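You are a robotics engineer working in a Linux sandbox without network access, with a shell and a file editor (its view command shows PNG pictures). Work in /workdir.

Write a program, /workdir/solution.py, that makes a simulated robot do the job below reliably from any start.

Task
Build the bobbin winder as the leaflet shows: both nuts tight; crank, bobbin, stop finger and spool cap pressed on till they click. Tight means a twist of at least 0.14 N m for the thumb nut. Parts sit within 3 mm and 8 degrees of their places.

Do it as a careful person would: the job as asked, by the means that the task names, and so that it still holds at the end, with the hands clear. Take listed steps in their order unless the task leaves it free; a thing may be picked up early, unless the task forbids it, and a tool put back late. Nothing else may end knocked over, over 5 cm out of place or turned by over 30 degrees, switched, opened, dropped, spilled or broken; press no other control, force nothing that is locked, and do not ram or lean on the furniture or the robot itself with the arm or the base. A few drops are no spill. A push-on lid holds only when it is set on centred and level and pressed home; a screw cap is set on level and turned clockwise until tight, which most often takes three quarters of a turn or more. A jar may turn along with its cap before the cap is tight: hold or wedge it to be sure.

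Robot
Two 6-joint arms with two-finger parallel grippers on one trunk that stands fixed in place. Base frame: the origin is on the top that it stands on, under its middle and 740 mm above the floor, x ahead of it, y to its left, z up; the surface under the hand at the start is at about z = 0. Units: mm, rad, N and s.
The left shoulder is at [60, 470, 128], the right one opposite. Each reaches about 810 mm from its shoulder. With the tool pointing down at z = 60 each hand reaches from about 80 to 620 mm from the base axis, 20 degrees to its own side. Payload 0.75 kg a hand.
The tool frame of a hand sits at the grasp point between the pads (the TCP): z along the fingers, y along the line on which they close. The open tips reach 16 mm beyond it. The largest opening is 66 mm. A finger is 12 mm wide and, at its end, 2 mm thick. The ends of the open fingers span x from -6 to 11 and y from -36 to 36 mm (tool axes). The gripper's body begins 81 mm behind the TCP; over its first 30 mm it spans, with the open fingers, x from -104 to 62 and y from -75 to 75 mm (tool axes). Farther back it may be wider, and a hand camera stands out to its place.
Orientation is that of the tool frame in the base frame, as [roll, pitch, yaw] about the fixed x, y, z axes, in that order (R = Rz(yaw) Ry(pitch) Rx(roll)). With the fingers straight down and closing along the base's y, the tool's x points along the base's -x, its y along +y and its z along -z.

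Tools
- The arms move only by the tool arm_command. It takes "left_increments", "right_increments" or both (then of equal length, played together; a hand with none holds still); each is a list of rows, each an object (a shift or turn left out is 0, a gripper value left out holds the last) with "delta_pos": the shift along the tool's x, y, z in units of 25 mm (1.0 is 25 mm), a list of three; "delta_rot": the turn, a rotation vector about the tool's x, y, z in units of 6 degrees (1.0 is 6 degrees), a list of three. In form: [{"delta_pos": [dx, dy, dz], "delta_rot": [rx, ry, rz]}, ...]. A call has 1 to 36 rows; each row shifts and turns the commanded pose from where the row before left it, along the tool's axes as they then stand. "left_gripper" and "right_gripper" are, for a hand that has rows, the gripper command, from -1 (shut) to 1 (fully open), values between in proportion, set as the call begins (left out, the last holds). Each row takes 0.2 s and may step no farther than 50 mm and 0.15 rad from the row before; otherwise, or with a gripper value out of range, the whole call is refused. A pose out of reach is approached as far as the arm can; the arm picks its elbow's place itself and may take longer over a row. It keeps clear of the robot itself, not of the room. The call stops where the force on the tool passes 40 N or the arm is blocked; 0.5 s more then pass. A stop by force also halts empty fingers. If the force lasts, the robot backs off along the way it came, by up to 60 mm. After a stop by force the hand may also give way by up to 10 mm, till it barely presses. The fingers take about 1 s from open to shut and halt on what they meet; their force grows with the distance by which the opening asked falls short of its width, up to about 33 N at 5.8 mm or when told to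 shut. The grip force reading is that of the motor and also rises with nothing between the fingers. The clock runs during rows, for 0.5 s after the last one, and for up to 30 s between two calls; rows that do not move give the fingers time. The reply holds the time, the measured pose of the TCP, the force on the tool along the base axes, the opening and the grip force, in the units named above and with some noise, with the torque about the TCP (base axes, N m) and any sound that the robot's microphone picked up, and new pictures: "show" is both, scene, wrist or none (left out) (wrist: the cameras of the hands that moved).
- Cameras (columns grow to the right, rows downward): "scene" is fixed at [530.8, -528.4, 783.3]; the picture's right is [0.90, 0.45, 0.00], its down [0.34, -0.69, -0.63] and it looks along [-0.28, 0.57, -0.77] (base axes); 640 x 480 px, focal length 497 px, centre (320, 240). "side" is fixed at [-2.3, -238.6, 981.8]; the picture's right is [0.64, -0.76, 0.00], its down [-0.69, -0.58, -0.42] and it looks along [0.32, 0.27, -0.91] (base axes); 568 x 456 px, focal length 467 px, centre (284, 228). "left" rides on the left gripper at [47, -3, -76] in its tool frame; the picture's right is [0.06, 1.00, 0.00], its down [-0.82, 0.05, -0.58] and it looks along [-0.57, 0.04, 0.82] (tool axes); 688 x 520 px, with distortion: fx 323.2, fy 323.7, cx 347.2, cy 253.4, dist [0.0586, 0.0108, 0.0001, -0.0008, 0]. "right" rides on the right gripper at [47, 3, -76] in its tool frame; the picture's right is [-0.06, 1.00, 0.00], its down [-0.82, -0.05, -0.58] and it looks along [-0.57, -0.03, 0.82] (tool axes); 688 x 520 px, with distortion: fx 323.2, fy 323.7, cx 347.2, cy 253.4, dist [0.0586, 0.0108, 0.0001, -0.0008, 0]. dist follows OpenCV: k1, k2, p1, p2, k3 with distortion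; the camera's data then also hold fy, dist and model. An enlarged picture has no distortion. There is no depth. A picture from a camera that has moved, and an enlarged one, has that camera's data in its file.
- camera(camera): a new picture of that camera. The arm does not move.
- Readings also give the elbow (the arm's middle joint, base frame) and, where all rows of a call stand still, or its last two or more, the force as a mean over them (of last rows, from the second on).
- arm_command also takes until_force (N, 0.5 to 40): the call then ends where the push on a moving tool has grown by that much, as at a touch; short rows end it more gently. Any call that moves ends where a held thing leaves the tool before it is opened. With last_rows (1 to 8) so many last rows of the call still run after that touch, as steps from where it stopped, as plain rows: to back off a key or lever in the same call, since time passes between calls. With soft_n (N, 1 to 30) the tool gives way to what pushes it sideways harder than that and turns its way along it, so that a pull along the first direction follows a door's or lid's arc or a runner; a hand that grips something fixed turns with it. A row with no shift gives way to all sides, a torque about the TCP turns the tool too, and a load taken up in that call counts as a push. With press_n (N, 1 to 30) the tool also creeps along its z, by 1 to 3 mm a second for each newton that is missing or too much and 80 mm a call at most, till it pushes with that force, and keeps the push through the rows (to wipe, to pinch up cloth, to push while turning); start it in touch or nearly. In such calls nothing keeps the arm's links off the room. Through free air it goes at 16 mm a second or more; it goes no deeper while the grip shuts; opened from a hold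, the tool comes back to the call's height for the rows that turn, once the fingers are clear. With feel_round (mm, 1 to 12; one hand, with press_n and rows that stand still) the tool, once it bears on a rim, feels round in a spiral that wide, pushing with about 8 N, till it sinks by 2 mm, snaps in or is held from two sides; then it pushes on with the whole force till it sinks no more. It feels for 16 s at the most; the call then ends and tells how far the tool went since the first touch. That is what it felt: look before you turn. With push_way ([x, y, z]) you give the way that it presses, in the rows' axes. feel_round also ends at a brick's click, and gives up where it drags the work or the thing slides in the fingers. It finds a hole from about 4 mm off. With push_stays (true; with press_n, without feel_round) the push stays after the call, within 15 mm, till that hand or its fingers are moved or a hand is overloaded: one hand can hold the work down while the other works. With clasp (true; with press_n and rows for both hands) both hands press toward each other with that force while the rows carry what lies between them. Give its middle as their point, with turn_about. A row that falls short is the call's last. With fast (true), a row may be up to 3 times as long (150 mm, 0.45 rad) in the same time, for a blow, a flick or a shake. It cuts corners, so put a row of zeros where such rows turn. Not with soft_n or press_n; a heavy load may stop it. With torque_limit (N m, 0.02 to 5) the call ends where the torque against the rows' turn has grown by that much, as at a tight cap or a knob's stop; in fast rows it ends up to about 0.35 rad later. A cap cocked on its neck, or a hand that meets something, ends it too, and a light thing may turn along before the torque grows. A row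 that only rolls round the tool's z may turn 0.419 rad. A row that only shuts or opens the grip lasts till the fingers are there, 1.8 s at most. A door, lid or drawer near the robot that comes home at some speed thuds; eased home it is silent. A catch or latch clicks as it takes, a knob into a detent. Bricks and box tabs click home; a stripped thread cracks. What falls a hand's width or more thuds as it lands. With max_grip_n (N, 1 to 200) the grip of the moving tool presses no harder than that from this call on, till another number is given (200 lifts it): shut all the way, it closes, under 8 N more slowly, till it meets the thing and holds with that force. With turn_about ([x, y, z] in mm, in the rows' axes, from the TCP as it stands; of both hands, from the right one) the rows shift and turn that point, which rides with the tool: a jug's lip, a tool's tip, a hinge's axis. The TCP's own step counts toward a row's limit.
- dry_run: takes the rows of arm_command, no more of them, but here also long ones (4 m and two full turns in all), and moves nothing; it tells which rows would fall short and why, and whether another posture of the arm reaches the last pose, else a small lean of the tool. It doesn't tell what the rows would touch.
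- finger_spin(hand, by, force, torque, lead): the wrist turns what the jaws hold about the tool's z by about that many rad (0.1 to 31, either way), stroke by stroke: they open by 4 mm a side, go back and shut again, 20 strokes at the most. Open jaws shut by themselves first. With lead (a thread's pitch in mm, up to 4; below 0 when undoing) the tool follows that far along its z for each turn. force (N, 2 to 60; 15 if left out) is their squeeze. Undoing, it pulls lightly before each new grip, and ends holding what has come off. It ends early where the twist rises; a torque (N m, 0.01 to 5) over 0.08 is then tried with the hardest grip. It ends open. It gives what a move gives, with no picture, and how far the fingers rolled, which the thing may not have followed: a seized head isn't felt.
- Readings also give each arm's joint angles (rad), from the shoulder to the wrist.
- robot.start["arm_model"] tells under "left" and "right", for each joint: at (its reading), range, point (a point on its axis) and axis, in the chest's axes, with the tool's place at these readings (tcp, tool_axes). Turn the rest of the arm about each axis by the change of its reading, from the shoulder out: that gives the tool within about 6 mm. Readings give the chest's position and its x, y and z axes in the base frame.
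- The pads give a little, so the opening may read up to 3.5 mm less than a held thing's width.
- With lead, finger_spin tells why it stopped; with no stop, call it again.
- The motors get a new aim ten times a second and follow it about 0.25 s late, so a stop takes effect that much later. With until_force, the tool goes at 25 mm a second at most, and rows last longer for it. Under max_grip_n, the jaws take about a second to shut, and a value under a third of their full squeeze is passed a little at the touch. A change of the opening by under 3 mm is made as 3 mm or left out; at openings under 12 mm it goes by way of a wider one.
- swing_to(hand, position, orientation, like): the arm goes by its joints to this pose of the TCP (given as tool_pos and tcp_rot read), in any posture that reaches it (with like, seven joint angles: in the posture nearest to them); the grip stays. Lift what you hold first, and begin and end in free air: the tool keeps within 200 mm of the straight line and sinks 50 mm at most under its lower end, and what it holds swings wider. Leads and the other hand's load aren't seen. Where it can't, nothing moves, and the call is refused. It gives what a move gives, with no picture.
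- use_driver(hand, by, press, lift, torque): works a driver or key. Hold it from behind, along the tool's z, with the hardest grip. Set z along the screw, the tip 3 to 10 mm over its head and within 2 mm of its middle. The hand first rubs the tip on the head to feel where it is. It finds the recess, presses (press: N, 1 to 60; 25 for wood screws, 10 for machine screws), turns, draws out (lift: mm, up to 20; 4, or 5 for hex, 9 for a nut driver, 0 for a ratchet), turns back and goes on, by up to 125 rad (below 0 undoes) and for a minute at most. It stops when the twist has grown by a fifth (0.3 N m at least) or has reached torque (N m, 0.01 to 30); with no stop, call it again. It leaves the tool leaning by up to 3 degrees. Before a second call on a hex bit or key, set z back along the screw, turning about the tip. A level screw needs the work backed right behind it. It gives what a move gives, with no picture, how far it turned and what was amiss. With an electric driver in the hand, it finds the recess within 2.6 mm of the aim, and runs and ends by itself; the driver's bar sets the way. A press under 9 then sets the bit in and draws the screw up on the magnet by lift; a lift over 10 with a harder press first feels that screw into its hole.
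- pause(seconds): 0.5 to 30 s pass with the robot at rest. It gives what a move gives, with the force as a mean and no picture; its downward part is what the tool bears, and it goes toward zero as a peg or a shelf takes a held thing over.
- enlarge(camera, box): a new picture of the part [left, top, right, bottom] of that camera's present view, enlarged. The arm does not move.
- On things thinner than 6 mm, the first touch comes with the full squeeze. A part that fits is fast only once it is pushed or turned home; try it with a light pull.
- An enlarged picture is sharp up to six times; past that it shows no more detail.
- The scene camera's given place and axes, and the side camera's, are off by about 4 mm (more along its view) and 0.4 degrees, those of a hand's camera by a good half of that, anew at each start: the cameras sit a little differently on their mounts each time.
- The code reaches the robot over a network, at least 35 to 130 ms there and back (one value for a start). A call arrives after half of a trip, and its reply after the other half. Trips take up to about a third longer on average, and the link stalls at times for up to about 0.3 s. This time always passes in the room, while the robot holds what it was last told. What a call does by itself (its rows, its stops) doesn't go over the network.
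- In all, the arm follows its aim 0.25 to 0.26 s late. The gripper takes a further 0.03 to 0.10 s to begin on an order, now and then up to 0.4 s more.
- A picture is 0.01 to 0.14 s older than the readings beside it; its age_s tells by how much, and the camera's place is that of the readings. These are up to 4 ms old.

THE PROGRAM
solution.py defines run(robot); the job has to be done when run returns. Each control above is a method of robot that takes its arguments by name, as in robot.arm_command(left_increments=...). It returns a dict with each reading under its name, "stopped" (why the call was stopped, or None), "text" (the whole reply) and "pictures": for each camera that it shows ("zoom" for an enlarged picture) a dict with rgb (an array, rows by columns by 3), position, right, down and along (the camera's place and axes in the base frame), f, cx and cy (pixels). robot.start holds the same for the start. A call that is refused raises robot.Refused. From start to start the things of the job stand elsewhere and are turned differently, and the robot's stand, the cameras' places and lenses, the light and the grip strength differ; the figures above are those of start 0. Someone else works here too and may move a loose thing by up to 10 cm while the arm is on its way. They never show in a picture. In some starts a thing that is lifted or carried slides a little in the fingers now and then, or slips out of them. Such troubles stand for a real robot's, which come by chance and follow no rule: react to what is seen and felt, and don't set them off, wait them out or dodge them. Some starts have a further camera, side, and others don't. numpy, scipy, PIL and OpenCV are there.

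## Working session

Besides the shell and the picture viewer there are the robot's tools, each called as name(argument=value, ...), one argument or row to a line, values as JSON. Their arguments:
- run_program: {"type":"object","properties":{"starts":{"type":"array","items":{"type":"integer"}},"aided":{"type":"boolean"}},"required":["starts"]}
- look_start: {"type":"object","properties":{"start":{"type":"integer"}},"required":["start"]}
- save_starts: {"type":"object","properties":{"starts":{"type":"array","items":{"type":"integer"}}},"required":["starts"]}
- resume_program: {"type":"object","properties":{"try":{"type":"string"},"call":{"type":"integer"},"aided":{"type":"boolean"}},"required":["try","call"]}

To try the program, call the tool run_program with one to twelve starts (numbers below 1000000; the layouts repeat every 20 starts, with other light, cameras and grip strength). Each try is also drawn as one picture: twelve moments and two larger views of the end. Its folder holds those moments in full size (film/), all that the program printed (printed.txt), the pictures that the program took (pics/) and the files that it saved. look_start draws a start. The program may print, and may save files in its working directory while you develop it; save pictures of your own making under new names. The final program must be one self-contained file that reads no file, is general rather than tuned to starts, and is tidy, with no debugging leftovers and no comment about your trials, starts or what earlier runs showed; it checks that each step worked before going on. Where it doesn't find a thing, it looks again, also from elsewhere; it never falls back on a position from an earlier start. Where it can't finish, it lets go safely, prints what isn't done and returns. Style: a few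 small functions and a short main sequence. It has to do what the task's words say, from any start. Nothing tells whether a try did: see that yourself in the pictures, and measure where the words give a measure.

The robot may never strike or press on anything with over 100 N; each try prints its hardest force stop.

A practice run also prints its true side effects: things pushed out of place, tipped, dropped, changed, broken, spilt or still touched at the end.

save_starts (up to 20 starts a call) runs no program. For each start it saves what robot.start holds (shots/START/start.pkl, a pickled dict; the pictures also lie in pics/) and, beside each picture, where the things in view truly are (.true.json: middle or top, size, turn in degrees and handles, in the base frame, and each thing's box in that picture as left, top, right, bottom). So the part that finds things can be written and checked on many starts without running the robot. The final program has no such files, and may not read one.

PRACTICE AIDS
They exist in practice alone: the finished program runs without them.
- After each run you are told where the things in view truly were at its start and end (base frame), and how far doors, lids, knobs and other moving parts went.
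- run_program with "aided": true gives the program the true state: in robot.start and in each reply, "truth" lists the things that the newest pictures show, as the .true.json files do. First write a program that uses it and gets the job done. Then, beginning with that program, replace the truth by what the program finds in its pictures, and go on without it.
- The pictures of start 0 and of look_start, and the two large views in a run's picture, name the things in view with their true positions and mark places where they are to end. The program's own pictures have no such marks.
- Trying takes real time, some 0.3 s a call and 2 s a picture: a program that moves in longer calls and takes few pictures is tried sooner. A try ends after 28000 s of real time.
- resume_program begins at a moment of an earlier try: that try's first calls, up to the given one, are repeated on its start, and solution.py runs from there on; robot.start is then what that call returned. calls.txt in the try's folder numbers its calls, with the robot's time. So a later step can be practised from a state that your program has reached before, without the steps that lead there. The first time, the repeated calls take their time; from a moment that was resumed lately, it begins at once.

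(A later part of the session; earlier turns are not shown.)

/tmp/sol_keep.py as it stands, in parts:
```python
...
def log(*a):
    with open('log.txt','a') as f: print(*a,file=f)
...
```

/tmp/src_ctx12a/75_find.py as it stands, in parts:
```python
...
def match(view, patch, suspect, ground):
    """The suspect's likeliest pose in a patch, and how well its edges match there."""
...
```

```bash
cd /workdir && sed -n '/PLAN bridge plate/,$p' runs/057_start114/log.txt | cut -c1-260; echo ------; awk '/PLAN thumb nut/{n++} n>=2' runs/057_start121/log.txt | cut -c1-220 | head -80; echo -----; grep -n -B6 -A8 "TROUBLE" runs/057_start110/log.txt | cut -c1-200
```

```text
PLAN bridge plate right 263 seated yaw 83 90 lean -0
  seen 268 [-0.19  0.1   0.17  0.01 -0.01  0.  ] score 0.94 share 0.90
  grasp [ 0.2  -1.38 -1.89 -0.35 -0.2   0.06] width 27.0
  held 281 [-0.17  0.03  0.77  0.01  2.13  0.38] tilt 2.6 share 0.89 0.89 pinch [ 0.99  0.01 10.08]
  base 282 [ 0.7   0.09 -0.69  0.12  0.18  0.34] share 0.78
   engage True 291 [-0.53  1.05 -3.6  -0.59  0.22 -0.33] F [ -3.4 -12.5   5.3] w 27.0
   down lead 23.6 292 [ 0.27  1.78 -6.98  0.91 -0.31 -0.11] F [-0.8 -5.4 25.3] w 27.0
  base 299 [-0.32  0.35  0.09 -0.05  0.   -0.09] share 0.61
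  inspect 300 [-0.77  0.18 15.94  0.68 -0.68 -1.5 ] score 0.37 share 0.43
  found bridge plate 0.53 [146.56  14.32  35.8 ] tilt 19
PLAN bridge plate right 309 [  60. -120.    0.] yaw 86 150 lean 5
  seen 316 [ 0.3   3.13  2.89  1.78  0.1  -0.5 ] score 0.53 share 0.48
  grasp [ 0.9   1.79  1.7  -0.13 -0.02  0.18] width 26.2
   call 325 arm_command | clock: 487.1 / right joints allow a turn about the tool's z of: [3.316, -2.618] / stops so far: 1, the hardest at 40 N / stopped in row 6 (right hand): the force on the tool passed its limit at 40 N (the readings are from after the st
TROUBLE 325 stopped in row 6 (right hand): the force on the tool passed its limit at 40 N (the readings are from after the stop); the commanded pose is now the measured one (array([141.74, -10.07,  41.76]), 25.1)
   call 328 arm_command | clock: 492.6 / right joints allow a turn about the tool's z of: [3.142, -2.793] / stops so far: 2, the hardest at 40 N / stopped in row 7 (right hand): the force on the tool passed its limit at 40 N (the readings are from after the st
TROUBLE 328 stopped in row 7 (right hand): the force on the tool passed its limit at 40 N (the readings are from after the stop); the commanded pose is now the measured one (array([138.74, -32.98,  50.39]), 25.5)
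  held 333 [ -1.46  -0.13  -7.29   0.53 -17.48  -0.44] tilt 17.7 share 0.29 0.38 pinch [ 4.29 -0.1   5.85]
  set down [-0.43  4.18  7.51  0.86 -0.06  0.12] [ 0.5 -8.4 11. ]
PLAN bridge plate right 341 seated yaw 150 90 lean -0
  seen 347 [-0.65  1.09  7.38 -0.41 -0.64 -0.6 ] score 0.51 share 0.52
  grasp [ 0.1  -1.48 -0.15  0.26  0.03 -0.15] width 27.7
  held 360 [ 2.09 -0.44 -3.29  5.94  5.44 -0.97] tilt 8.2 share 0.86 0.86 pinch [ 3.6  -0.04  9.19]
  base 361 [-2.89  1.44 -0.88 -0.16  0.06 -0.75] share 0.15
TROUBLE 368 out of reach (array([ 244.94, -111.83,  241.74]), 27.4)
FAILED 370 there is no place to put the bridge plate down
FAILED 372 there is no place to put the bridge plate down
END 565.5
------
PLAN thumb nut right 587 seated yaw 45 240 lean -0
  seen 592 [ 0.09 -0.48  1.32 -0.16  0.27  0.  ] score 0.85 share 0.80
  grasp [ 0.32 -1.82 -1.09 -0.56  0.64  0.3 ] width 20.3
  held 604 [-0.28 -0.01  0.26 -0.14  0.31  0.  ] tilt 0.3 share 0.87 0.86 pinch [ 0.16 -0.03 10.38]
  base 605 [-0.25 -0.5   0.31 -0.19  0.09 -0.08] share 0.75
   engage True 622 [-0.02  0.44 -4.17 -0.04  0.01 -0.28] F [1.8 4.3 7.2] w 20.3
  base 632 [-0.7  -0.16  0.54 -0.07 -0.02  0.12] share 0.71
  inspect 633 [ 0.58  0.38  5.8  -0.05 -0.04 -0.  ] score 0.84 share 0.86
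   call 640 arm_command | clock: 973.0 / right joints allow a turn about the tool's z of: [4.363, -1.571] / stopped in row 7 (right hand): the held thing left the tool; the commanded pose is now the measured one
   stroke 640 [15.12 -0.34  9.69] q6 -1.44 [ 5.3 12.8  2.5] -0.01 0.0 True
  base 646 [ 0.11  0.24  0.92 -0.08 -0.12  0.03] share 0.74
  inspect 647 [ 0.54  0.26  5.49 -0.3   0.76  0.  ] score 0.83 share 0.85
TROUBLE 647 out of reach (array([269.26,  85.19, 107.94]), 28.0)
  base 653 [-0.06 -0.49  0.54 -0.09 -0.14  0.03] share 0.75
  inspect 654 [ 0.68  0.27  5.74 -0.35  0.41 -0.  ] score 0.83 share 0.86
TROUBLE 654 out of reach (array([273.36,  98.2 ,  95.53]), 28.0)
  base 660 [ 0.16  0.22  0.66 -0.08 -0.06 -0.01] share 0.76
  inspect 661 [ 0.71  0.52  6.    0.21  0.54 -0.  ] score 0.84 share 0.87
TROUBLE 661 out of reach (array([276.4 , 104.31,  87.42]), 28.0)
  found bridge rest 0.54 [364.93  80.94  -1.19] tilt 0
FAILED 840 the thumb nut was not found
   SHORT 843 ['left hand out of reach, approached as far as the arm can: row 7 (row 7: joint 5 at its end (1 is at the shoulder); short by 5.0 mm and 0.0 rad)']
END 1335.6
-----
114-   felt True 512 [-0.47  1.14 -3.79 -0.24 -0.2  -0.02] F [ 7.1 20.4  8.7] w 20.7
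115-  base 522 [-1.34 -0.01 -1.64  0.67  0.69 -0.02] share 0.67
116-  inspect 523 [ 0.16  0.99  6.89 -0.55 -0.71  0.  ] score 0.86 share 0.86
117-   stroke 533 [ 0.49  0.95 -0.3 ] q6 2.69 [ -3.4 -13.1  -3.3] 0.05 20.7 False
118-  base 539 [ 0.02 -0.47 -1.99  0.7   0.67  0.02] share 0.63
119-  inspect 540 [ 0.37  1.03  6.36 -0.64 -0.83 -0.  ] score 0.85 share 0.82
120:TROUBLE 540 out of reach (array([254.99,  81.28,  80.64]), 27.7)
121-  base 546 [-0.06 -0.6  -1.72  0.62  0.65 -0.01] share 0.64
122-  inspect 547 [-0.3   0.62  5.77 -0.63 -0.77 -0.  ] score 0.85 share 0.85
123:TROUBLE 547 out of reach (array([255.86,  81.44,  90.32]), 27.7)
124-  base 553 [ 0.41  0.66 -2.25  0.62  0.65  0.  ] share 0.65
125-  inspect 554 [ 0.07  1.02  6.93 -0.55 -0.88 -0.  ] score 0.84 share 0.84
126-   stroke 567 [-1.62 -3.21  3.15] q6 2.70 [2.1 3.1 5.2] 0.04 20.7 False
127-  base 573 [-2.79 -3.36 -4.7  -0.23  0.48  0.94] share 0.64
128-  inspect 574 [ 0.11  1.58  7.99  0.25  0.27 -0.  ] score 0.80 share 0.83
129-   stroke 588 [-0.1  -0.22 -1.62] q6 2.69 [ 5.1 12.8  6.5] 0.04 20.7 False
130-  base 594 [-0.55 -0.15 -1.34  0.62  0.67  0.03] share 0.67
131-  inspect 595 [ 0.14  1.09  4.64 -0.29 -0.53 -0.  ] score 0.83 share 0.83
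```

View /workdir/runs/057_start114/film.png

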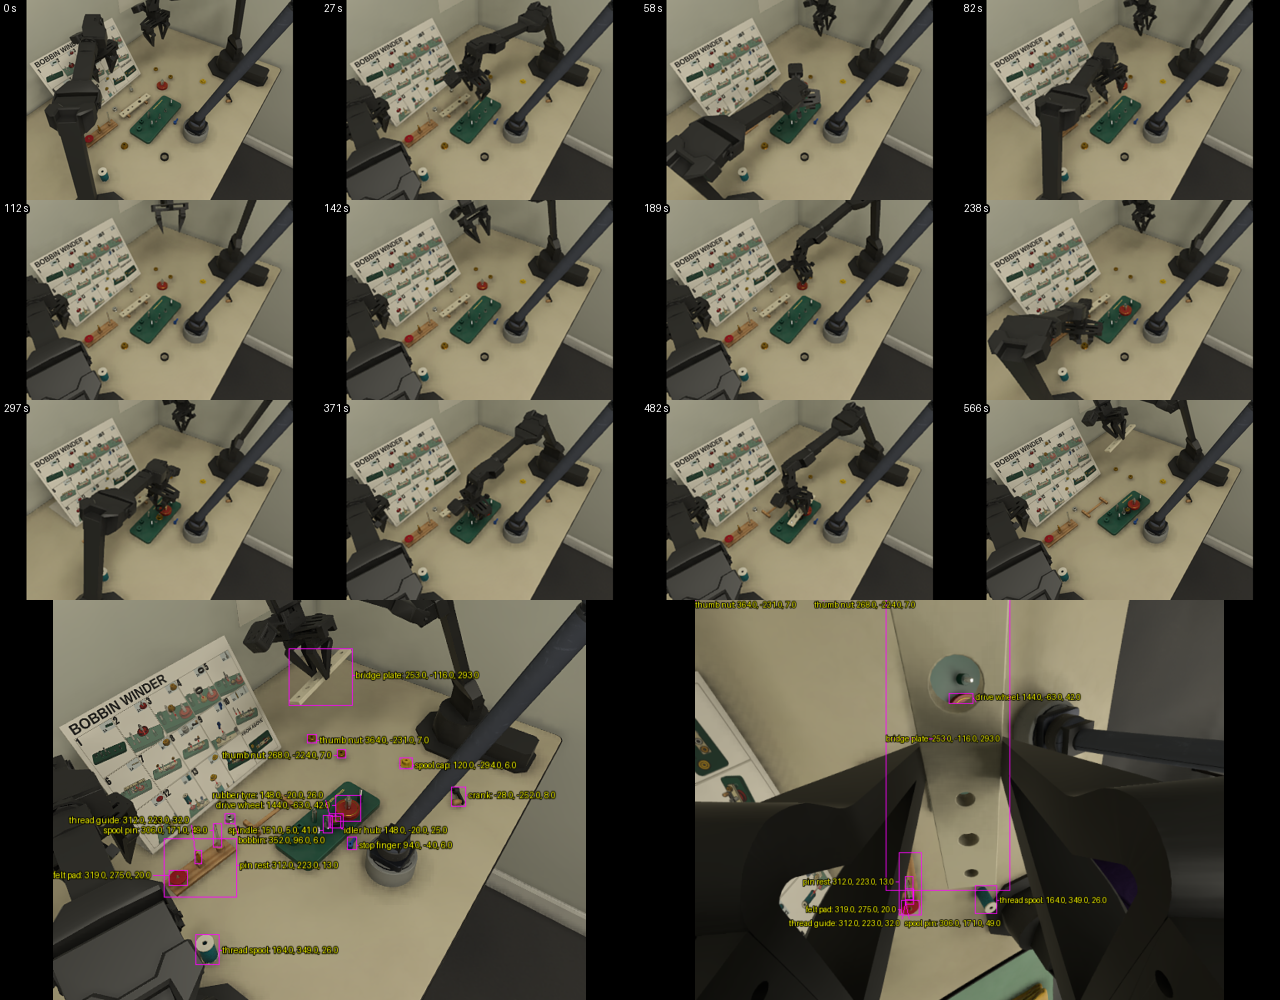

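```bash
cd /workdir && python3 - <<'E'
import cv2,numpy as np
ims=[cv2.resize(cv2.imread(f'runs/057_start114/{n}.jpg'),(520,393)) for n in ('0281_held','0282_base','0299_base','0300_insp','0316_seen','0333_held','0347_seen','0360_held','0361_base')]
cv2.imwrite('/tmp/m.png',np.vstack([np.hstack(ims[:3]),np.hstack(ims[3:6]),np.hstack(ims[6:])]))
E
grep -h -A12 "PLAN bridge plate" runs/0[345]*/log.txt | grep -E "engage|down lead|inspect" | awk '/down lead 23/' | cut -c1-120 | head -70
```

```text
   down lead 23.6 258 [  0.32   0.46 -23.78   0.04   0.08  -0.03] F [0.5 3.3 9.8] w 27.1
   down lead 23.6 276 [ -0.58  -0.59 -23.27   0.15   0.24  -0.03] F [ 0.7 -1.9  5.6] w 27.0
   down lead 23.6 306 [  0.2   -0.14 -23.    -0.06   0.32  -0.11] F [0.7 0.6 5.1] w 27.2
   down lead 23.6 282 [ -1.05  -0.65 -23.16   0.15   0.14   0.01] F [0.7 1.2 6.5] w 27.2
   down lead 23.6 287 [ -0.73  -0.44 -20.49   0.04   0.02   0.06] F [-0.6  0.2 17.8] w 27.0
   down lead 23.6 289 [ -0.3    0.13 -21.26   0.14   0.36  -0.22] F [-0.2  2.2 17.8] w 27.2
   down lead 23.6 247 [ -0.25   0.23 -23.48  -0.03  -0.09  -0.47] F [-0.1  0.5  6.5] w 27.2
   down lead 23.6 264 [ -0.89  -0.35 -24.02  -0.08   0.08   0.07] F [ 0.6 -3.2 10.9] w 27.0
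   down lead 23.6 257 [  0.11  -0.31 -23.25   0.17   0.08  -0.07] F [  1.2 -11.5  14.2] w 27.0
   down lead 23.6 348 [ -0.56   0.48 -23.19  -0.4   -0.14  -0.01] F [ 0.9  1.4 10.8] w 27.1
   down lead 23.6 334 [ -0.99  -0.12 -23.22   0.21   0.27  -0.07] F [ 0.6 -2.5 12.3] w 27.0
   down lead 23.6 279 [ -0.13   0.56 -23.06   0.64   0.1    0.16] F [-1.3 -1.   6.9] w 27.0
   down lead 23.6 326 [  0.02   0.79 -23.07   0.    -0.1   -0.2 ] F [ 1.9  1.8 13.5] w 27.1
   down lead 23.6 254 [ -0.33   0.61 -21.99  -0.12  -0.11  -0.05] F [-1.3  4.2 16.3] w 27.0
   down lead 23.6 259 [  0.28   0.19 -23.84   0.01   0.08  -0.14] F [1.  2.4 3.3] w 27.3
   down lead 23.6 328 [  0.03   0.85 -21.37   0.1    0.01   0.18] F [-2.1 -0.3  7.2] w 27.1
   down lead 23.6 227 [  0.2    0.47 -23.24   0.23   0.43   0.52] F [ 0.5 -3.7 15.8] w 27.0
   down lead 23.6 378 [ -0.52  -0.96 -23.75   0.12   0.2   -0.12] F [ 0.9 -2.6 15.5] w 27.1
   down lead 23.6 269 [ -0.32   0.17 -23.19   0.36   0.24  -0.  ] F [ 0.3 -1.8 11.2] w 26.9
   down lead 23.6 293 [ -0.2   -0.49 -21.54   0.15   0.23   0.07] F [ 1.1 -9.  14.7] w 27.3
   down lead 23.6 264 [ -0.33   0.31 -23.46  -0.47   0.08  -0.02] F [ 2.5  4.  13.6] w 27.1
   down lead 23.6 251 [ -0.54   0.22 -23.42  -0.03   0.05   0.02] F [ 1.2  4.7 15.1] w 27.1
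   down lead 23.6 348 [  0.2    0.53 -23.03  -0.02   0.02   0.18] F [ 0.  -0.9  4.9] w 27.0
   down lead 23.6 303 [  0.27  -0.11 -23.2    0.11   0.07   0.07] F [  1.1 -10.   16.3] w 27.1
   down lead 23.6 244 [ -0.66   0.2  -23.69   0.25  -0.1   -0.08] F [ 1.8 -6.2 15.4] w 27.1
   down lead 23.6 277 [ -0.36  -0.36 -23.41   0.22   0.07  -0.03] F [ 1.7 -2.4  5.2] w 27.3
   down lead 23.6 266 [ -0.34   0.35 -23.26  -0.02   0.09  -0.01] F [-0.1  2.3 11.1] w 27.0
   down lead 23.6 384 [ -0.28  -0.25 -23.69   0.04   0.09  -0.12] F [ 0.3 -2.7  4.7] w 27.1
   down lead 23.6 337 [ -0.26   0.33 -23.38  -0.1    0.21  -0.06] F [-1.   1.6 10.9] w 27.2
   down lead 23.6 445 [  0.87   0.13 -23.26  -0.16   0.04   0.11] F [-0.6  3.2 14.1] w 27.1
   down lead 23.6 331 [  0.23  -0.01 -22.7   -0.29   0.22  -0.12] F [-0.8  2.7 15.7] w 27.2
   down lead 23.6 261 [ -0.92   0.34 -23.07   0.04  -0.13   0.06] F [2.7 0.5 8.5] w 27.1
   down lead 23.6 288 [ -0.36   0.48 -23.23   0.36   0.22  -0.11] F [ 0.4 -4.9 15. ] w 27.0
   down lead 23.6 260 [  0.23  -0.05 -23.13  -0.05   0.44   0.11] F [-0.2  2.1  4.9] w 26.9
   down lead 23.6 259 [  0.33   0.19 -23.22  -0.29   0.04   0.05] F [-0.1  0.6  6.3] w 27.3
   down lead 23.6 268 [  0.21   0.13 -23.5   -0.17   0.26  -0.04] F [ 1.5 -3.3 10.9] w 27.1
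   down lead 23.6 259 [ -0.42   0.3  -23.7   -0.4   -0.17   0.45] F [ 2.2  2.1 11.4] w 27.1
   down lead 23.6 262 [ -0.46   0.25 -23.42  -0.14   0.09   0.35] F [2.7 2.4 5.7] w 27.2
   down lead 23.6 262 [ -0.4   -0.86 -23.48  -0.14   0.    -0.14] F [1.5 3.9 9.2] w 27.2
   down lead 23.6 283 [ -0.27   0.1  -23.33  -0.18   0.23  -0.09] F [ 0.5  3.6 15.6] w 27.0
   down lead 23.6 307 [  0.94  -0.81 -19.63  -0.12   0.05   0.13] F [-0.5 -1.1  5.7] w 27.3
   down lead 23.6 284 [  0.4    0.29 -23.17   0.09   0.11  -0.14] F [ 1.1  0.  13. ] w 27.1
   down lead 23.6 625 [  0.27  -0.16 -23.65  -0.07  -0.08   0.11] F [ 2.   4.3 14.1] w 27.1
   down lead 23.6 423 [ -0.49   0.58 -23.08  -0.19  -0.12  -0.13] F [ 1.1  3.9 12.4] w 27.1
   down lead 23.6 354 [  0.16   0.85 -22.93  -0.03   0.04  -0.31] F [ 0.5  0.6 13.1] w 26.9
   down lead 23.6 252 [ -0.49  -0.14 -23.25   0.08   0.08   0.24] F [0.9 2.9 6.1] w 27.0
   down lead 23.6 278 [ -0.51  -0.45 -23.51  -0.35   0.01  -0.11] F [ 0.7 -7.  10.5] w 27.0
   down lead 23.6 271 [ -0.39  -0.3  -23.4    0.02   0.21   0.18] F [-0.2  3.9 11.5] w 27.2
   down lead 23.6 252 [ -0.2    0.7  -23.32  -0.03  -0.05  -0.17] F [ 1.9 -2.3 11.2] w 27.1
   down lead 23.6 336 [ -0.56  -1.1  -23.56  -0.49   0.02  -0.01] F [ 0.2  3.  12.9] w 27.1
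   down lead 23.6 248 [ -0.41   0.5  -23.13   0.33   0.16  -0.15] F [0.  3.  6.4] w 27.1
   down lead 23.6 275 [ -0.47  -0.55 -23.    -0.21  -0.01   0.13] F [1.5 2.5 4.9] w 27.4
   down lead 23.6 315 [  0.32   0.12 -23.15   0.21   0.08   0.14] F [-0.2  0.9  5.6] w 27.1
   down lead 23.6 269 [ -0.09   0.73 -23.29   0.13   0.51   0.27] F [ 0.4 -0.9 14.3] w 27.0
   down lead 23.6 261 [ -0.51   0.07 -23.26   0.07   0.18   0.11] F [ 1.1 -1.9  4.9] w 27.0
   down lead 23.6 342 [  0.14   0.36 -23.64  -0.21  -0.11   0.17] F [ 0.3  2.3 10.5] w 27.2
   down lead 23.6 309 [  0.57   0.05 -23.91   0.14  -0.14  -0.07] F [ 0.  -2.2 11.1] w 27.0
   down lead 23.6 286 [ -0.78   0.4  -23.05  -0.     0.26   0.02] F [-0.9  1.1 11.8] w 27.0
   down lead 23.6 281 [ -0.49  -1.24 -23.42  -0.02   0.27   0.03] F [ 0.2  2.  12.2] w 26.9
   down lead 23.6 298 [  0.13  -0.04 -23.51  -0.09   0.33   0.03] F [ 0.7 -0.9  5.3] w 27.2
   down lead 23.6 622 [ -0.08  -0.66 -22.93   0.09   0.14  -0.26] F [0.3 3.  5.7] w 27.3
   down lead 23.6 258 [ -0.19  -0.36 -23.45  -0.37  -0.    -0.21] F [ 1.1  0.1 10.6] w 27.2
   down lead 23.6 285 [  0.69  -0.27 -23.62   0.05  -0.14  -0.14] F [ 1.7 -3.5 16.4] w 27.2
   down lead 23.6 294 [  1.06  -0.15 -22.33   0.52   0.29  -0.05] F [-0.1 -9.1 13.8] w 27.1
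   down lead 23.6 291 [ -0.82   0.2  -23.61  -0.29  -0.1    0.08] F [ 0.7 -0.8 11.2] w 26.9
   down lead 23.6 275 [ -0.08  -0.2  -23.22  -0.13  -0.    -0.06] F [ 1.3  1.4 12.7] w 27.4
   down lead 23.6 267 [  0.82   0.26 -23.51   0.17   0.08  -0.03] F [1.4 3.7 5.3] w 27.1
   down lead 23.6 252 [  0.26   0.47 -23.06   0.48  -0.08   0.04] F [ 0.4 -0.6  7.2] w 27.2
   down lead 23.6 275 [ -1.18  -0.86 -23.35   0.28   0.05   0.19] F [ 0.5 -2.3  2.5] w 27.0
   down lead 23.6 260 [ -0.58  -0.18 -23.6   -0.32   0.22   0.07] F [ 0.5 -0.5  6.7] w 27.1
```

View /tmp/m.png

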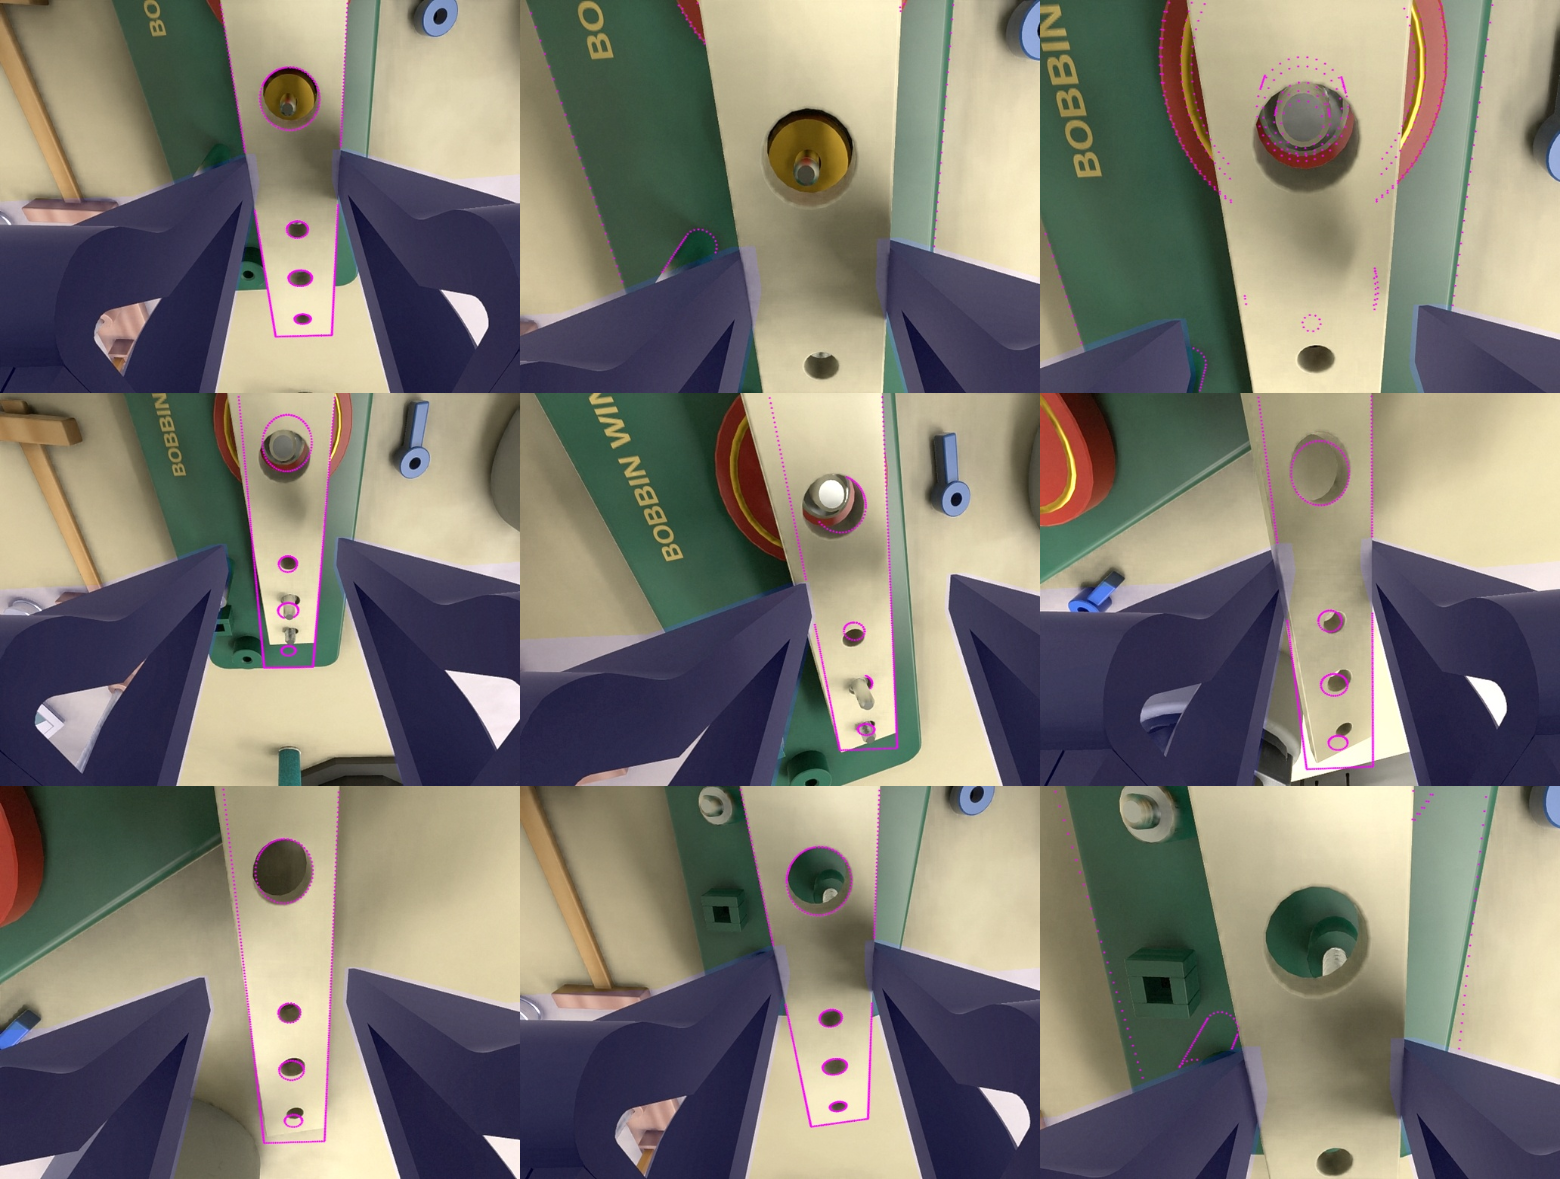

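```bash
cd /workdir && head -3 runs/057_start121/trace.txt | cut -c1-300; awk '$1>=600 && $1<=662' runs/057_start121/trace.txt | cut -c1-230; sed -n '/^class Counted/,/^def /p' solution.py
```

```text
1 swing_to {'hand': 'right'} [326.0, -138.3, 213.9] [0.895, 0.236, 0.0, 1.311, 0.0, 1.609, 0.895] [-3.1, -2.3, -3.4] [0.1, -0.17, 0.02] 65.9
2 arm_command {'right_increments': 11} [301.9, -376.7, 187.0] [0.37, -0.316, 0.0, 2.037, -0.003, 1.424, 0.365] [7.3, 3.7, 3.3] [-0.03, 0.24, -0.01] 65.9
3 swing_to {'hand': 'left'} [325.2, 140.5, 214.2] [0.894, 0.227, 0.0, 1.319, 0.002, 1.607, 0.89] [1.7, -3.3, 3.2] [0.25, 0.11, 0.02] 65.9
600 arm_command {'right_increments': 1, 'max_grip_n': 200, 'right_gripper': -1.0} [427.4, -126.5, 22.7] [0.744, 0.642, 0.0, 1.304, 0.024, 1.213, -0.058] [-5.4, -5.1, 0.3] [0.1, -0.19, -0.04] 20.3
601 arm_command {'right_increments': 6} [428.4, -126.1, 45.9] [0.742, 0.618, 0.0, 1.265, 0.024, 1.278, -0.056] [0.0, 0.2, -5.7] [0.19, -0.1, -0.02] 20.3
602 arm_command {'right_increments': 30} [243.7, 57.3, 94.6] [1.229, 0.789, 0.0, 0.792, 0.019, 1.541, -2.958] [-6.5, -15.6, -2.6] [-0.21, 0.02, 0.01] 20.3
603 arm_command {'right_increments': 1, 'show': 'wrist'} [242.4, 58.0, 95.7] [1.23, 0.791, 0.0, 0.785, 0.019, 1.548, -2.958] [-3.3, -11.3, -4.2] [0.24, -0.05, 0.01] 20.3
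604 enlarge {'camera': 'right'}
605 enlarge {'camera': 'right'}
606 arm_command {'right_increments': 4} [250.3, 72.4, 94.6] [1.225, 0.93, 0.0, 0.524, 0.026, 1.682, -2.964] [-6.5, -18.4, -4.2] [0.17, -0.13, 0.02] 20.3
607 arm_command {'right_increments': 6} [252.2, 72.3, 77.7] [1.223, 0.92, 0.0, 0.6, 0.019, 1.616, -2.957] [-2.9, -5.6, 3.1] [-0.18, 0.05, -0.03] 20.3
608 arm_command {'right_increments': 1} [252.6, 73.1, 77.0] [1.222, 0.916, 0.0, 0.609, 0.021, 1.604, -2.957] [6.3, 18.1, 4.8] [-0.18, 0.03, 0.01] 20.3
609 arm_command {'right_increments': 5} [253.6, 75.7, 78.5] [1.222, 0.916, 0.0, 0.606, 0.023, 1.593, -2.958] [2.8, 6.1, -0.1] [0.17, -0.18, -0.06] 20.3
610 arm_command {'right_increments': 5} [251.8, 75.0, 76.3] [1.223, 0.916, 0.0, 0.614, 0.024, 1.593, -2.957] [5.5, 14.7, 1.0] [0.01, -0.05, 0.0] 20.3
611 arm_command {'right_increments': 5} [252.4, 73.3, 77.9] [1.223, 0.915, 0.0, 0.609, 0.021, 1.604, -2.957] [5.1, 12.3, 2.3] [-0.14, -0.01, 0.0] 20.3
612 arm_command {'right_increments': 5} [251.2, 74.4, 83.7] [1.225, 0.915, 0.0, 0.592, 0.021, 1.616, -2.957] [-5.5, -14.6, -3.2] [0.19, -0.03, 0.01] 20.3
613 arm_command {'right_increments': 5} [252.2, 75.9, 80.9] [1.225, 0.915, 0.0, 0.6, 0.021, 1.6, -2.957] [3.6, 10.8, 2.1] [0.18, -0.13, -0.03] 20.3
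614 arm_command {'right_increments': 5} [250.6, 74.5, 78.2] [1.227, 0.915, 0.0, 0.609, 0.019, 1.6, -2.955] [4.3, 13.2, 2.3] [0.17, -0.12, -0.01] 20.3
615 arm_command {'right_increments': 5} [251.7, 73.3, 82.0] [1.223, 0.915, 0.0, 0.597, 0.021, 1.616, -2.953] [1.3, 1.6, 0.4] [-0.03, 0.05, 0.04] 20.3
616 arm_command {'right_increments': 5} [251.3, 72.7, 77.7] [1.225, 0.913, 0.0, 0.613, 0.021, 1.604, -2.958] [-3.9, -11.0, -4.2] [0.19, -0.14, 0.01] 20.3
617 arm_command {'right_increments': 5} [252.1, 74.9, 81.1] [1.225, 0.913, 0.0, 0.602, 0.021, 1.604, -2.958] [-0.9, -5.7, -1.7] [0.14, -0.14, 0.0] 20.3
618 arm_command {'right_increments': 5} [252.0, 75.0, 80.9] [1.225, 0.913, 0.0, 0.604, 0.021, 1.602, -2.958] [0.1, -1.6, -1.2] [0.14, -0.12, -0.01] 20.3
619 arm_command {'right_increments': 5} [251.5, 74.1, 76.8] [1.225, 0.913, 0.0, 0.616, 0.023, 1.595, -2.958] [1.5, 7.1, -0.2] [0.12, -0.04, 0.03] 20.3
620 arm_command {'right_increments': 5} [252.7, 73.9, 85.8] [1.223, 0.913, 0.0, 0.588, 0.023, 1.62, -2.957] [-6.0, -16.6, -3.7] [0.22, -0.04, 0.03] 20.3
621 arm_command {'right_increments': 5} [252.5, 74.2, 75.7] [1.223, 0.927, 0.0, 0.595, 0.023, 1.611, -2.957] [0.6, 3.7, 2.9] [-0.17, 0.11, 0.04] 20.3
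622 arm_command {'right_increments': 5} [252.0, 74.5, 72.5] [1.223, 0.93, 0.0, 0.599, 0.023, 1.604, -2.957] [1.8, 4.3, 7.2] [0.04, 0.06, 0.01] 20.3
623 arm_command {'right_increments': 1} [252.1, 74.4, 72.5] [1.223, 0.923, 0.0, 0.609, 0.023, 1.597, -2.957] [7.7, 22.1, 5.9] [-0.21, 0.12, 0.01] 20.3
624 arm_command {'right_increments': 29, 'torque_limit': 0.05} [251.8, 74.2, 71.7] [1.225, 0.93, 0.0, 0.602, 0.021, 1.604, 2.679] [0.3, 1.3, -5.5] [-0.13, 0.07, 0.04] 20.3
625 arm_command {'right_increments': 1} [251.8, 74.3, 71.7] [1.225, 0.929, 0.0, 0.602, 0.021, 1.604, 2.686] [8.2, 17.9, 1.5] [-0.1, 0.14, 0.06] 20.3
626 arm_command {'right_increments': 1, 'max_grip_n': 200, 'right_gripper': -0.1515151515151515} [251.7, 74.2, 71.6] [1.225, 0.929, 0.0, 0.604, 0.021, 1.604, 2.686] [4.7, 11.9, 1.2] [0.2, 0.0, 0.0] 28.3
627 arm_command {'right_increments': 1} [251.6, 74.1, 71.6] [1.225, 0.929, 0.0, 0.604, 0.021, 1.604, 2.686] [4.7, 12.0, 0.9] [0.24, 0.03, 0.04] 28.3
628 arm_command {'right_increments': 6} [251.1, 72.9, 98.6] [1.225, 0.949, 0.0, 0.473, 0.023, 1.717, 2.686] [-6.2, -15.4, -3.0] [0.19, -0.12, -0.05] 28.3
629 arm_command {'right_increments': 14} [251.6, 74.2, 101.8] [1.225, 0.963, 0.0, 0.435, 0.021, 1.737, -2.707] [1.1, 0.9, 2.4] [-0.19, 0.09, 0.02] 28.3
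630 swing_to {'hand': 'right'} [251.2, 74.4, 102.7] [1.225, 0.963, 0.0, 0.435, 0.023, 1.738, -2.707] [-4.2, -9.9, -3.9] [0.16, -0.13, 0.02] 28.3
631 arm_command {'right_increments': 1, 'show': 'wrist'} [251.6, 75.7, 112.0] [1.225, 0.962, 0.0, 0.405, 0.024, 1.752, -2.707] [-5.6, -15.8, -3.2] [0.16, -0.14, 0.01] 28.3
632 enlarge {'camera': 'right'}
633 enlarge {'camera': 'right'}
634 arm_command {'right_increments': 3} [251.7, 73.7, 111.8] [1.225, 1.014, 0.0, 0.304, 0.021, 1.824, -2.705] [-3.8, -11.4, -1.5] [0.16, -0.15, -0.03] 28.3
635 arm_command {'right_increments': 6} [250.8, 73.0, 86.7] [1.225, 0.934, 0.0, 0.545, 0.021, 1.662, -2.702] [8.5, 21.9, 1.8] [-0.2, 0.05, 0.06] 28.3
636 arm_command {'right_increments': 6} [250.5, 73.0, 70.0] [1.225, 0.934, 0.0, 0.6, 0.023, 1.613, -2.71] [-4.9, -16.9, -1.7] [0.16, -0.04, 0.01] 28.3
637 arm_command {'right_increments': 1} [250.3, 74.2, 72.1] [1.225, 0.934, 0.0, 0.595, 0.024, 1.611, -2.71] [-5.3, -14.1, -3.7] [0.13, -0.12, 0.0] 28.3
638 arm_command {'right_increments': 1, 'max_grip_n': 15, 'right_gripper': -1.0} [252.4, 75.1, 73.0] [1.225, 0.939, 0.0, 0.579, 0.019, 1.618, -2.709] [-3.3, -13.9, -1.1] [0.16, -0.12, -0.05] 21.0
639 arm_command {'right_increments': 1} [253.5, 76.3, 72.2] [1.223, 0.949, 0.0, 0.56, 0.017, 1.625, -2.707] [5.4, 9.7, 8.4] [-0.36, 0.17, -0.02] 20.8
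640 arm_command {'right_increments': 27, 'torque_limit': 0.1} [265.3, 73.9, 76.5] [1.208, 0.944, 0.0, 0.559, 0.007, 1.618, -1.461] [5.3, 12.8, 2.5] [-0.23, 0.08, -0.01] 0.0
641 arm_command {'right_increments': 6} [266.2, 74.4, 118.0] [1.206, 0.956, 0.0, 0.394, 0.007, 1.742, -1.466] [-6.1, -15.4, -2.4] [0.21, 0.02, 0.0] 0.0
642 arm_command {'right_increments': 1, 'max_grip_n': 200, 'right_gripper': -0.1515151515151515} [266.0, 74.5, 124.7] [1.206, 0.96, 0.0, 0.367, 0.007, 1.759, -1.466] [-1.7, -6.3, 0.2] [-0.03, 0.0, 0.01] 28.0
643 arm_command {'right_increments': 4} [265.9, 76.2, 114.7] [1.206, 0.99, 0.0, 0.342, 0.01, 1.766, -2.705] [2.7, 6.3, 2.2] [-0.18, 0.12, 0.02] 28.0
644 swing_to {'hand': 'right'} [265.9, 75.7, 124.7] [1.206, 0.99, 0.0, 0.307, 0.01, 1.789, -2.709] [-2.2, -3.7, 0.0] [-0.07, 0.02, 0.02] 28.0
645 arm_command {'right_increments': 1, 'show': 'wrist'} [267.2, 79.5, 124.8] [1.206, 0.99, 0.0, 0.309, 0.012, 1.77, -2.705] [-1.9, -5.5, -3.4] [0.17, -0.1, -0.04] 28.0
646 enlarge {'camera': 'right'}
647 enlarge {'camera': 'right'}
648 arm_command {'right_increments': 1} [271.2, 90.0, 138.9] [1.206, 0.997, 0.0, 0.251, 0.012, 1.745, -2.705] [-2.4, -6.3, 0.6] [-0.08, 0.14, 0.02] 28.0
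649 arm_command {'right_increments': 8} [271.0, 90.1, 101.6] [1.206, 0.885, 0.0, 0.595, 0.012, 1.51, -2.702] [9.6, 22.5, 1.9] [-0.21, 0.02, 0.02] 28.0
650 arm_command {'right_increments': 1} [271.1, 90.4, 106.8] [1.206, 0.883, 0.0, 0.579, 0.012, 1.522, -2.705] [-1.9, -6.3, -5.2] [0.21, 0.0, -0.01] 28.0
651 swing_to {'hand': 'right'} [270.5, 91.2, 107.1] [1.206, 0.883, 0.0, 0.579, 0.016, 1.52, -2.705] [-2.0, -4.3, -1.5] [0.19, -0.15, -0.05] 28.0
652 arm_command {'right_increments': 1, 'show': 'wrist'} [270.7, 91.5, 113.6] [1.206, 0.883, 0.0, 0.56, 0.016, 1.536, -2.705] [-6.5, -16.1, -4.1] [0.19, -0.02, -0.01] 28.0
653 enlarge {'camera': 'right'}
654 enlarge {'camera': 'right'}
655 arm_command {'right_increments': 1} [273.1, 97.0, 123.4] [1.206, 0.885, 0.0, 0.525, 0.016, 1.531, -2.705] [0.9, 5.1, 3.0] [-0.18, 0.07, -0.01] 28.0
656 arm_command {'right_increments': 5} [273.8, 97.1, 101.8] [1.204, 0.871, 0.0, 0.628, 0.017, 1.447, -2.707] [7.9, 21.8, 1.4] [-0.2, 0.01, 0.0] 28.0
657 arm_command {'right_increments': 1} [274.2, 96.9, 102.0] [1.206, 0.867, 0.0, 0.632, 0.012, 1.443, -2.709] [8.1, 21.9, 2.3] [-0.17, 0.14, -0.02] 28.0
658 swing_to {'hand': 'right'} [273.0, 96.9, 103.9] [1.206, 0.866, 0.0, 0.628, 0.017, 1.447, -2.709] [-4.4, -12.2, -3.9] [0.19, -0.16, -0.03] 28.0
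659 arm_command {'right_increments': 1, 'show': 'wrist'} [273.7, 96.9, 105.3] [1.204, 0.866, 0.0, 0.625, 0.017, 1.45, -2.709] [-5.3, -13.0, -3.3] [0.18, -0.16, -0.06] 28.0
660 enlarge {'camera': 'right'}
661 enlarge {'camera': 'right'}
662 arm_command {'right_increments': 1} [275.4, 100.6, 115.2] [1.204, 0.866, 0.0, 0.597, 0.017, 1.454, -2.709] [0.4, 3.8, 2.1] [-0.24, 0.0, -0.01] 28.0
class Counted:
    def __init__(s,robot,n=0): s.__dict__.update(r=robot,n=n,start=robot.start,Refused=robot.Refused,truth={},clock=0); s.keep(robot.start)
    def keep(s,out):
        for t in out.get('truth',[]): s.truth[t['name']]=t
        s.clock=out.get('clock',s.clock)
    def __getattr__(s,k):
        f=getattr(s.r,k)
        def g(**kw):
            s.n+=1; out=f(**kw); s.keep(out)
            if k=='dry_run': log('   dry',s.n,out['text'][:90]); return out
            with open('trace.txt','a') as tf: print(s.n,k,{a:(len(b) if a.endswith('ments') else b) for a,b in kw.items() if a not in('position','orientation','like','box')},*[x for h in('left','right') if h+'_increments' in kw or kw.get('hand')==h for x in(out[h+'_tool_pos'],out[h+'_joint angles'],out[h+'_ft_force'],out[h+'_ft_torque'],out[h+'_width'])],file=tf)
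            if out.get('stopped') or k in('finger_spin',) or 'hear' in out.get('text','') or 'sound' in out.get('text',''): log('   call',s.n,k,'|',' / '.join(l for l in out['text'].split('\n') if not l.startswith(('left_','right_','chest'))))
            return out
        return g
def log(*a):
```

```bash
cd /workdir && cat > dev/t_nutelbow.py <<'E'
import glob,re,numpy as np,sys
rows=[]
for d in sorted(glob.glob('runs/0[45]*')):
    try: L=open(d+'/log.txt').read().split('\n'); T=open(d+'/trace.txt').read().split('\n')
    except: continue
    tr={}
    for t in T:
        m=re.match(r"(\d+) arm_command (\{.*\}) (\[.*?\]) (\[.*?\])",t)
        if m: tr[int(m[1])]=(eval(m[3]),eval(m[4]),'right' if 'right' in m[2] else 'left')
    start=None;name=None
    for l in L:
        if l.startswith('PLAN') and name is None:
            name=re.match(r'PLAN (.*) (left|right) (\d+)',l); start=int(name[3]); name=name[1]; eng=[];tro=0;plans=0
        if l.startswith('PLAN'): plans+=1
        if 'engage' in l: eng.append(int(l.split()[2]))
        if l.startswith('TROUBLE'): tro+=1
        if (l.startswith('CHECKPOINT') or l.startswith('FAILED')) and name:
            n=int(l.split()[2] if l[0]=='C' else l.split()[1])
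            if eng and eng[-1] in tr: rows.append((name,tr[eng[-1]][1][3],n-start,len(eng),tro,plans,l[0],d[5:],tr[eng[-1]][2]))
            name=None
for nm in sys.argv[1:]:
    R=sorted([r for r in rows if r[0]==nm or nm=='all' and r[0]!='thumb nut'],key=lambda r:r[1])
    print(nm,len(R))
    for lo,hi in ((0,.6),(.6,.7),(.7,.8),(.8,.9),(.9,1.1),(1.1,1.4),(1.4,3)):
        S=[r for r in R if lo<=r[1]<hi]
        if S: print(lo,hi,len(S),'calls %.0f engages %.2f troubles %.2f plans %.2f fails %d'%(*[np.mean([r[k] for r in S]) for k in (2,3,4,5)],sum(r[6]=='F' for r in S)))
    for r in R[:14]: print('   ',r)
E
python3 dev/t_nutelbow.py "thumb nut" all
```

```text
Traceback (most recent call last):
  File "/workdir/dev/t_nutelbow.py", line 18, in <module>
    n=int(l.split()[2] if l[0]=='C' else l.split()[1])
ValueError: invalid literal for int() with base 10: 'bridge'
```

```bash
cd /workdir && sed -i "s/n=int(l.split()\[2\] if l\[0\]=='C' else l.split()\[1\])/n=l.split()[2] if l[0]=='C' else l.split()[1]; n=int(n) if n.isdigit() else start/" dev/t_nutelbow.py && python3 dev/t_nutelbow.py "thumb nut" all
```

```text
thumb nut 92
0 0.6 2 calls 260 engages 2.00 troubles 2.50 plans 1.00 fails 1
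0.7 0.8 1 calls 204 engages 2.00 troubles 0.00 plans 1.00 fails 0
0.8 0.9 1 calls 282 engages 1.00 troubles 0.00 plans 1.00 fails 0
0.9 1.1 1 calls 198 engages 1.00 troubles 0.00 plans 1.00 fails 0
1.1 1.4 24 calls 205 engages 1.04 troubles 0.08 plans 1.08 fails 1
1.4 3 63 calls 198 engages 1.21 troubles 0.10 plans 1.37 fails 1
    ('thumb nut', 0.572, 268, 3, 2, 1, 'C', '057_start110', 'right')
    ('thumb nut', 0.599, 253, 1, 3, 1, 'F', '057_start121', 'right')
    ('thumb nut', 0.764, 204, 2, 0, 1, 'C', '057_start111', 'right')
    ('thumb nut', 0.866, 282, 1, 0, 1, 'C', '047_start94', 'right')
    ('thumb nut', 1.094, 198, 1, 0, 1, 'C', '051_start100', 'right')
    ('thumb nut', 1.107, 168, 1, 0, 1, 'C', '047_start93', 'right')
    ('thumb nut', 1.126, 180, 1, 0, 1, 'C', '057_start113', 'right')
    ('thumb nut', 1.126, 179, 1, 0, 1, 'C', '057_start115', 'right')
    ('thumb nut', 1.134, 192, 1, 0, 1, 'C', '047_start95', 'right')
    ('thumb nut', 1.138, 212, 1, 0, 1, 'C', '040_start75', 'right')
    ('thumb nut', 1.147, 239, 1, 0, 1, 'C', '057_start120', 'right')
    ('thumb nut', 1.148, 194, 1, 0, 1, 'C', '047_start78', 'right')
    ('thumb nut', 1.15, 194, 1, 0, 1, 'C', '057_start118', 'right')
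    ('thumb nut', 1.173, 236, 1, 0, 1, 'C', '051_start98', 'right')
all 656
0 0.6 5 calls 79 engages 1.00 troubles 4.60 plans 1.20 fails 1
0.6 0.7 22 calls 57 engages 1.18 troubles 0.18 plans 1.18 fails 0
0.7 0.8 29 calls 54 engages 1.28 troubles 0.07 plans 1.07 fails 0
0.8 0.9 13 calls 60 engages 1.08 troubles 0.08 plans 1.38 fails 0
0.9 1.1 65 calls 51 engages 1.09 troubles 0.09 plans 1.14 fails 0
1.1 1.4 171 calls 52 engages 1.14 troubles 0.11 plans 1.22 fails 3
1.4 3 351 calls 54 engages 1.09 troubles 0.17 plans 1.39 fails 4
    ('stop finger', 0.517, 212, 1, 22, 1, 'F', '051_start107', 'right')
    ('idler hub', 0.539, 35, 1, 0, 1, 'C', '040_start72', 'left')
    ('idler hub', 0.548, 67, 1, 1, 2, 'C', '041_start85', 'left')
    ('stop finger', 0.581, 50, 1, 0, 1, 'C', '040_start67', 'right')
    ('idler hub', 0.583, 32, 1, 0, 1, 'C', '040_start63', 'left')
    ('stop finger', 0.6, 72, 1, 0, 1, 'C', '041_start87', 'right')
    ('spool cap', 0.602, 69, 1, 1, 2, 'C', '051_start100', 'right')
    ('idler hub', 0.602, 44, 1, 0, 1, 'C', '051_start105', 'left')
    ('idler hub', 0.604, 44, 1, 0, 1, 'C', '040_start65', 'left')
    ('spool cap', 0.607, 83, 2, 0, 1, 'C', '057_start115', 'right')
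    ('idler hub', 0.628, 113, 1, 3, 4, 'C', '047_start92', 'left')
    ('spool cap', 0.628, 66, 2, 0, 1, 'C', '051_start99', 'right')
    ('idler hub', 0.635, 37, 1, 0, 1, 'C', '051_start103', 'left')
    ('stop finger', 0.637, 53, 1, 0, 1, 'C', '051_start101', 'right')
```

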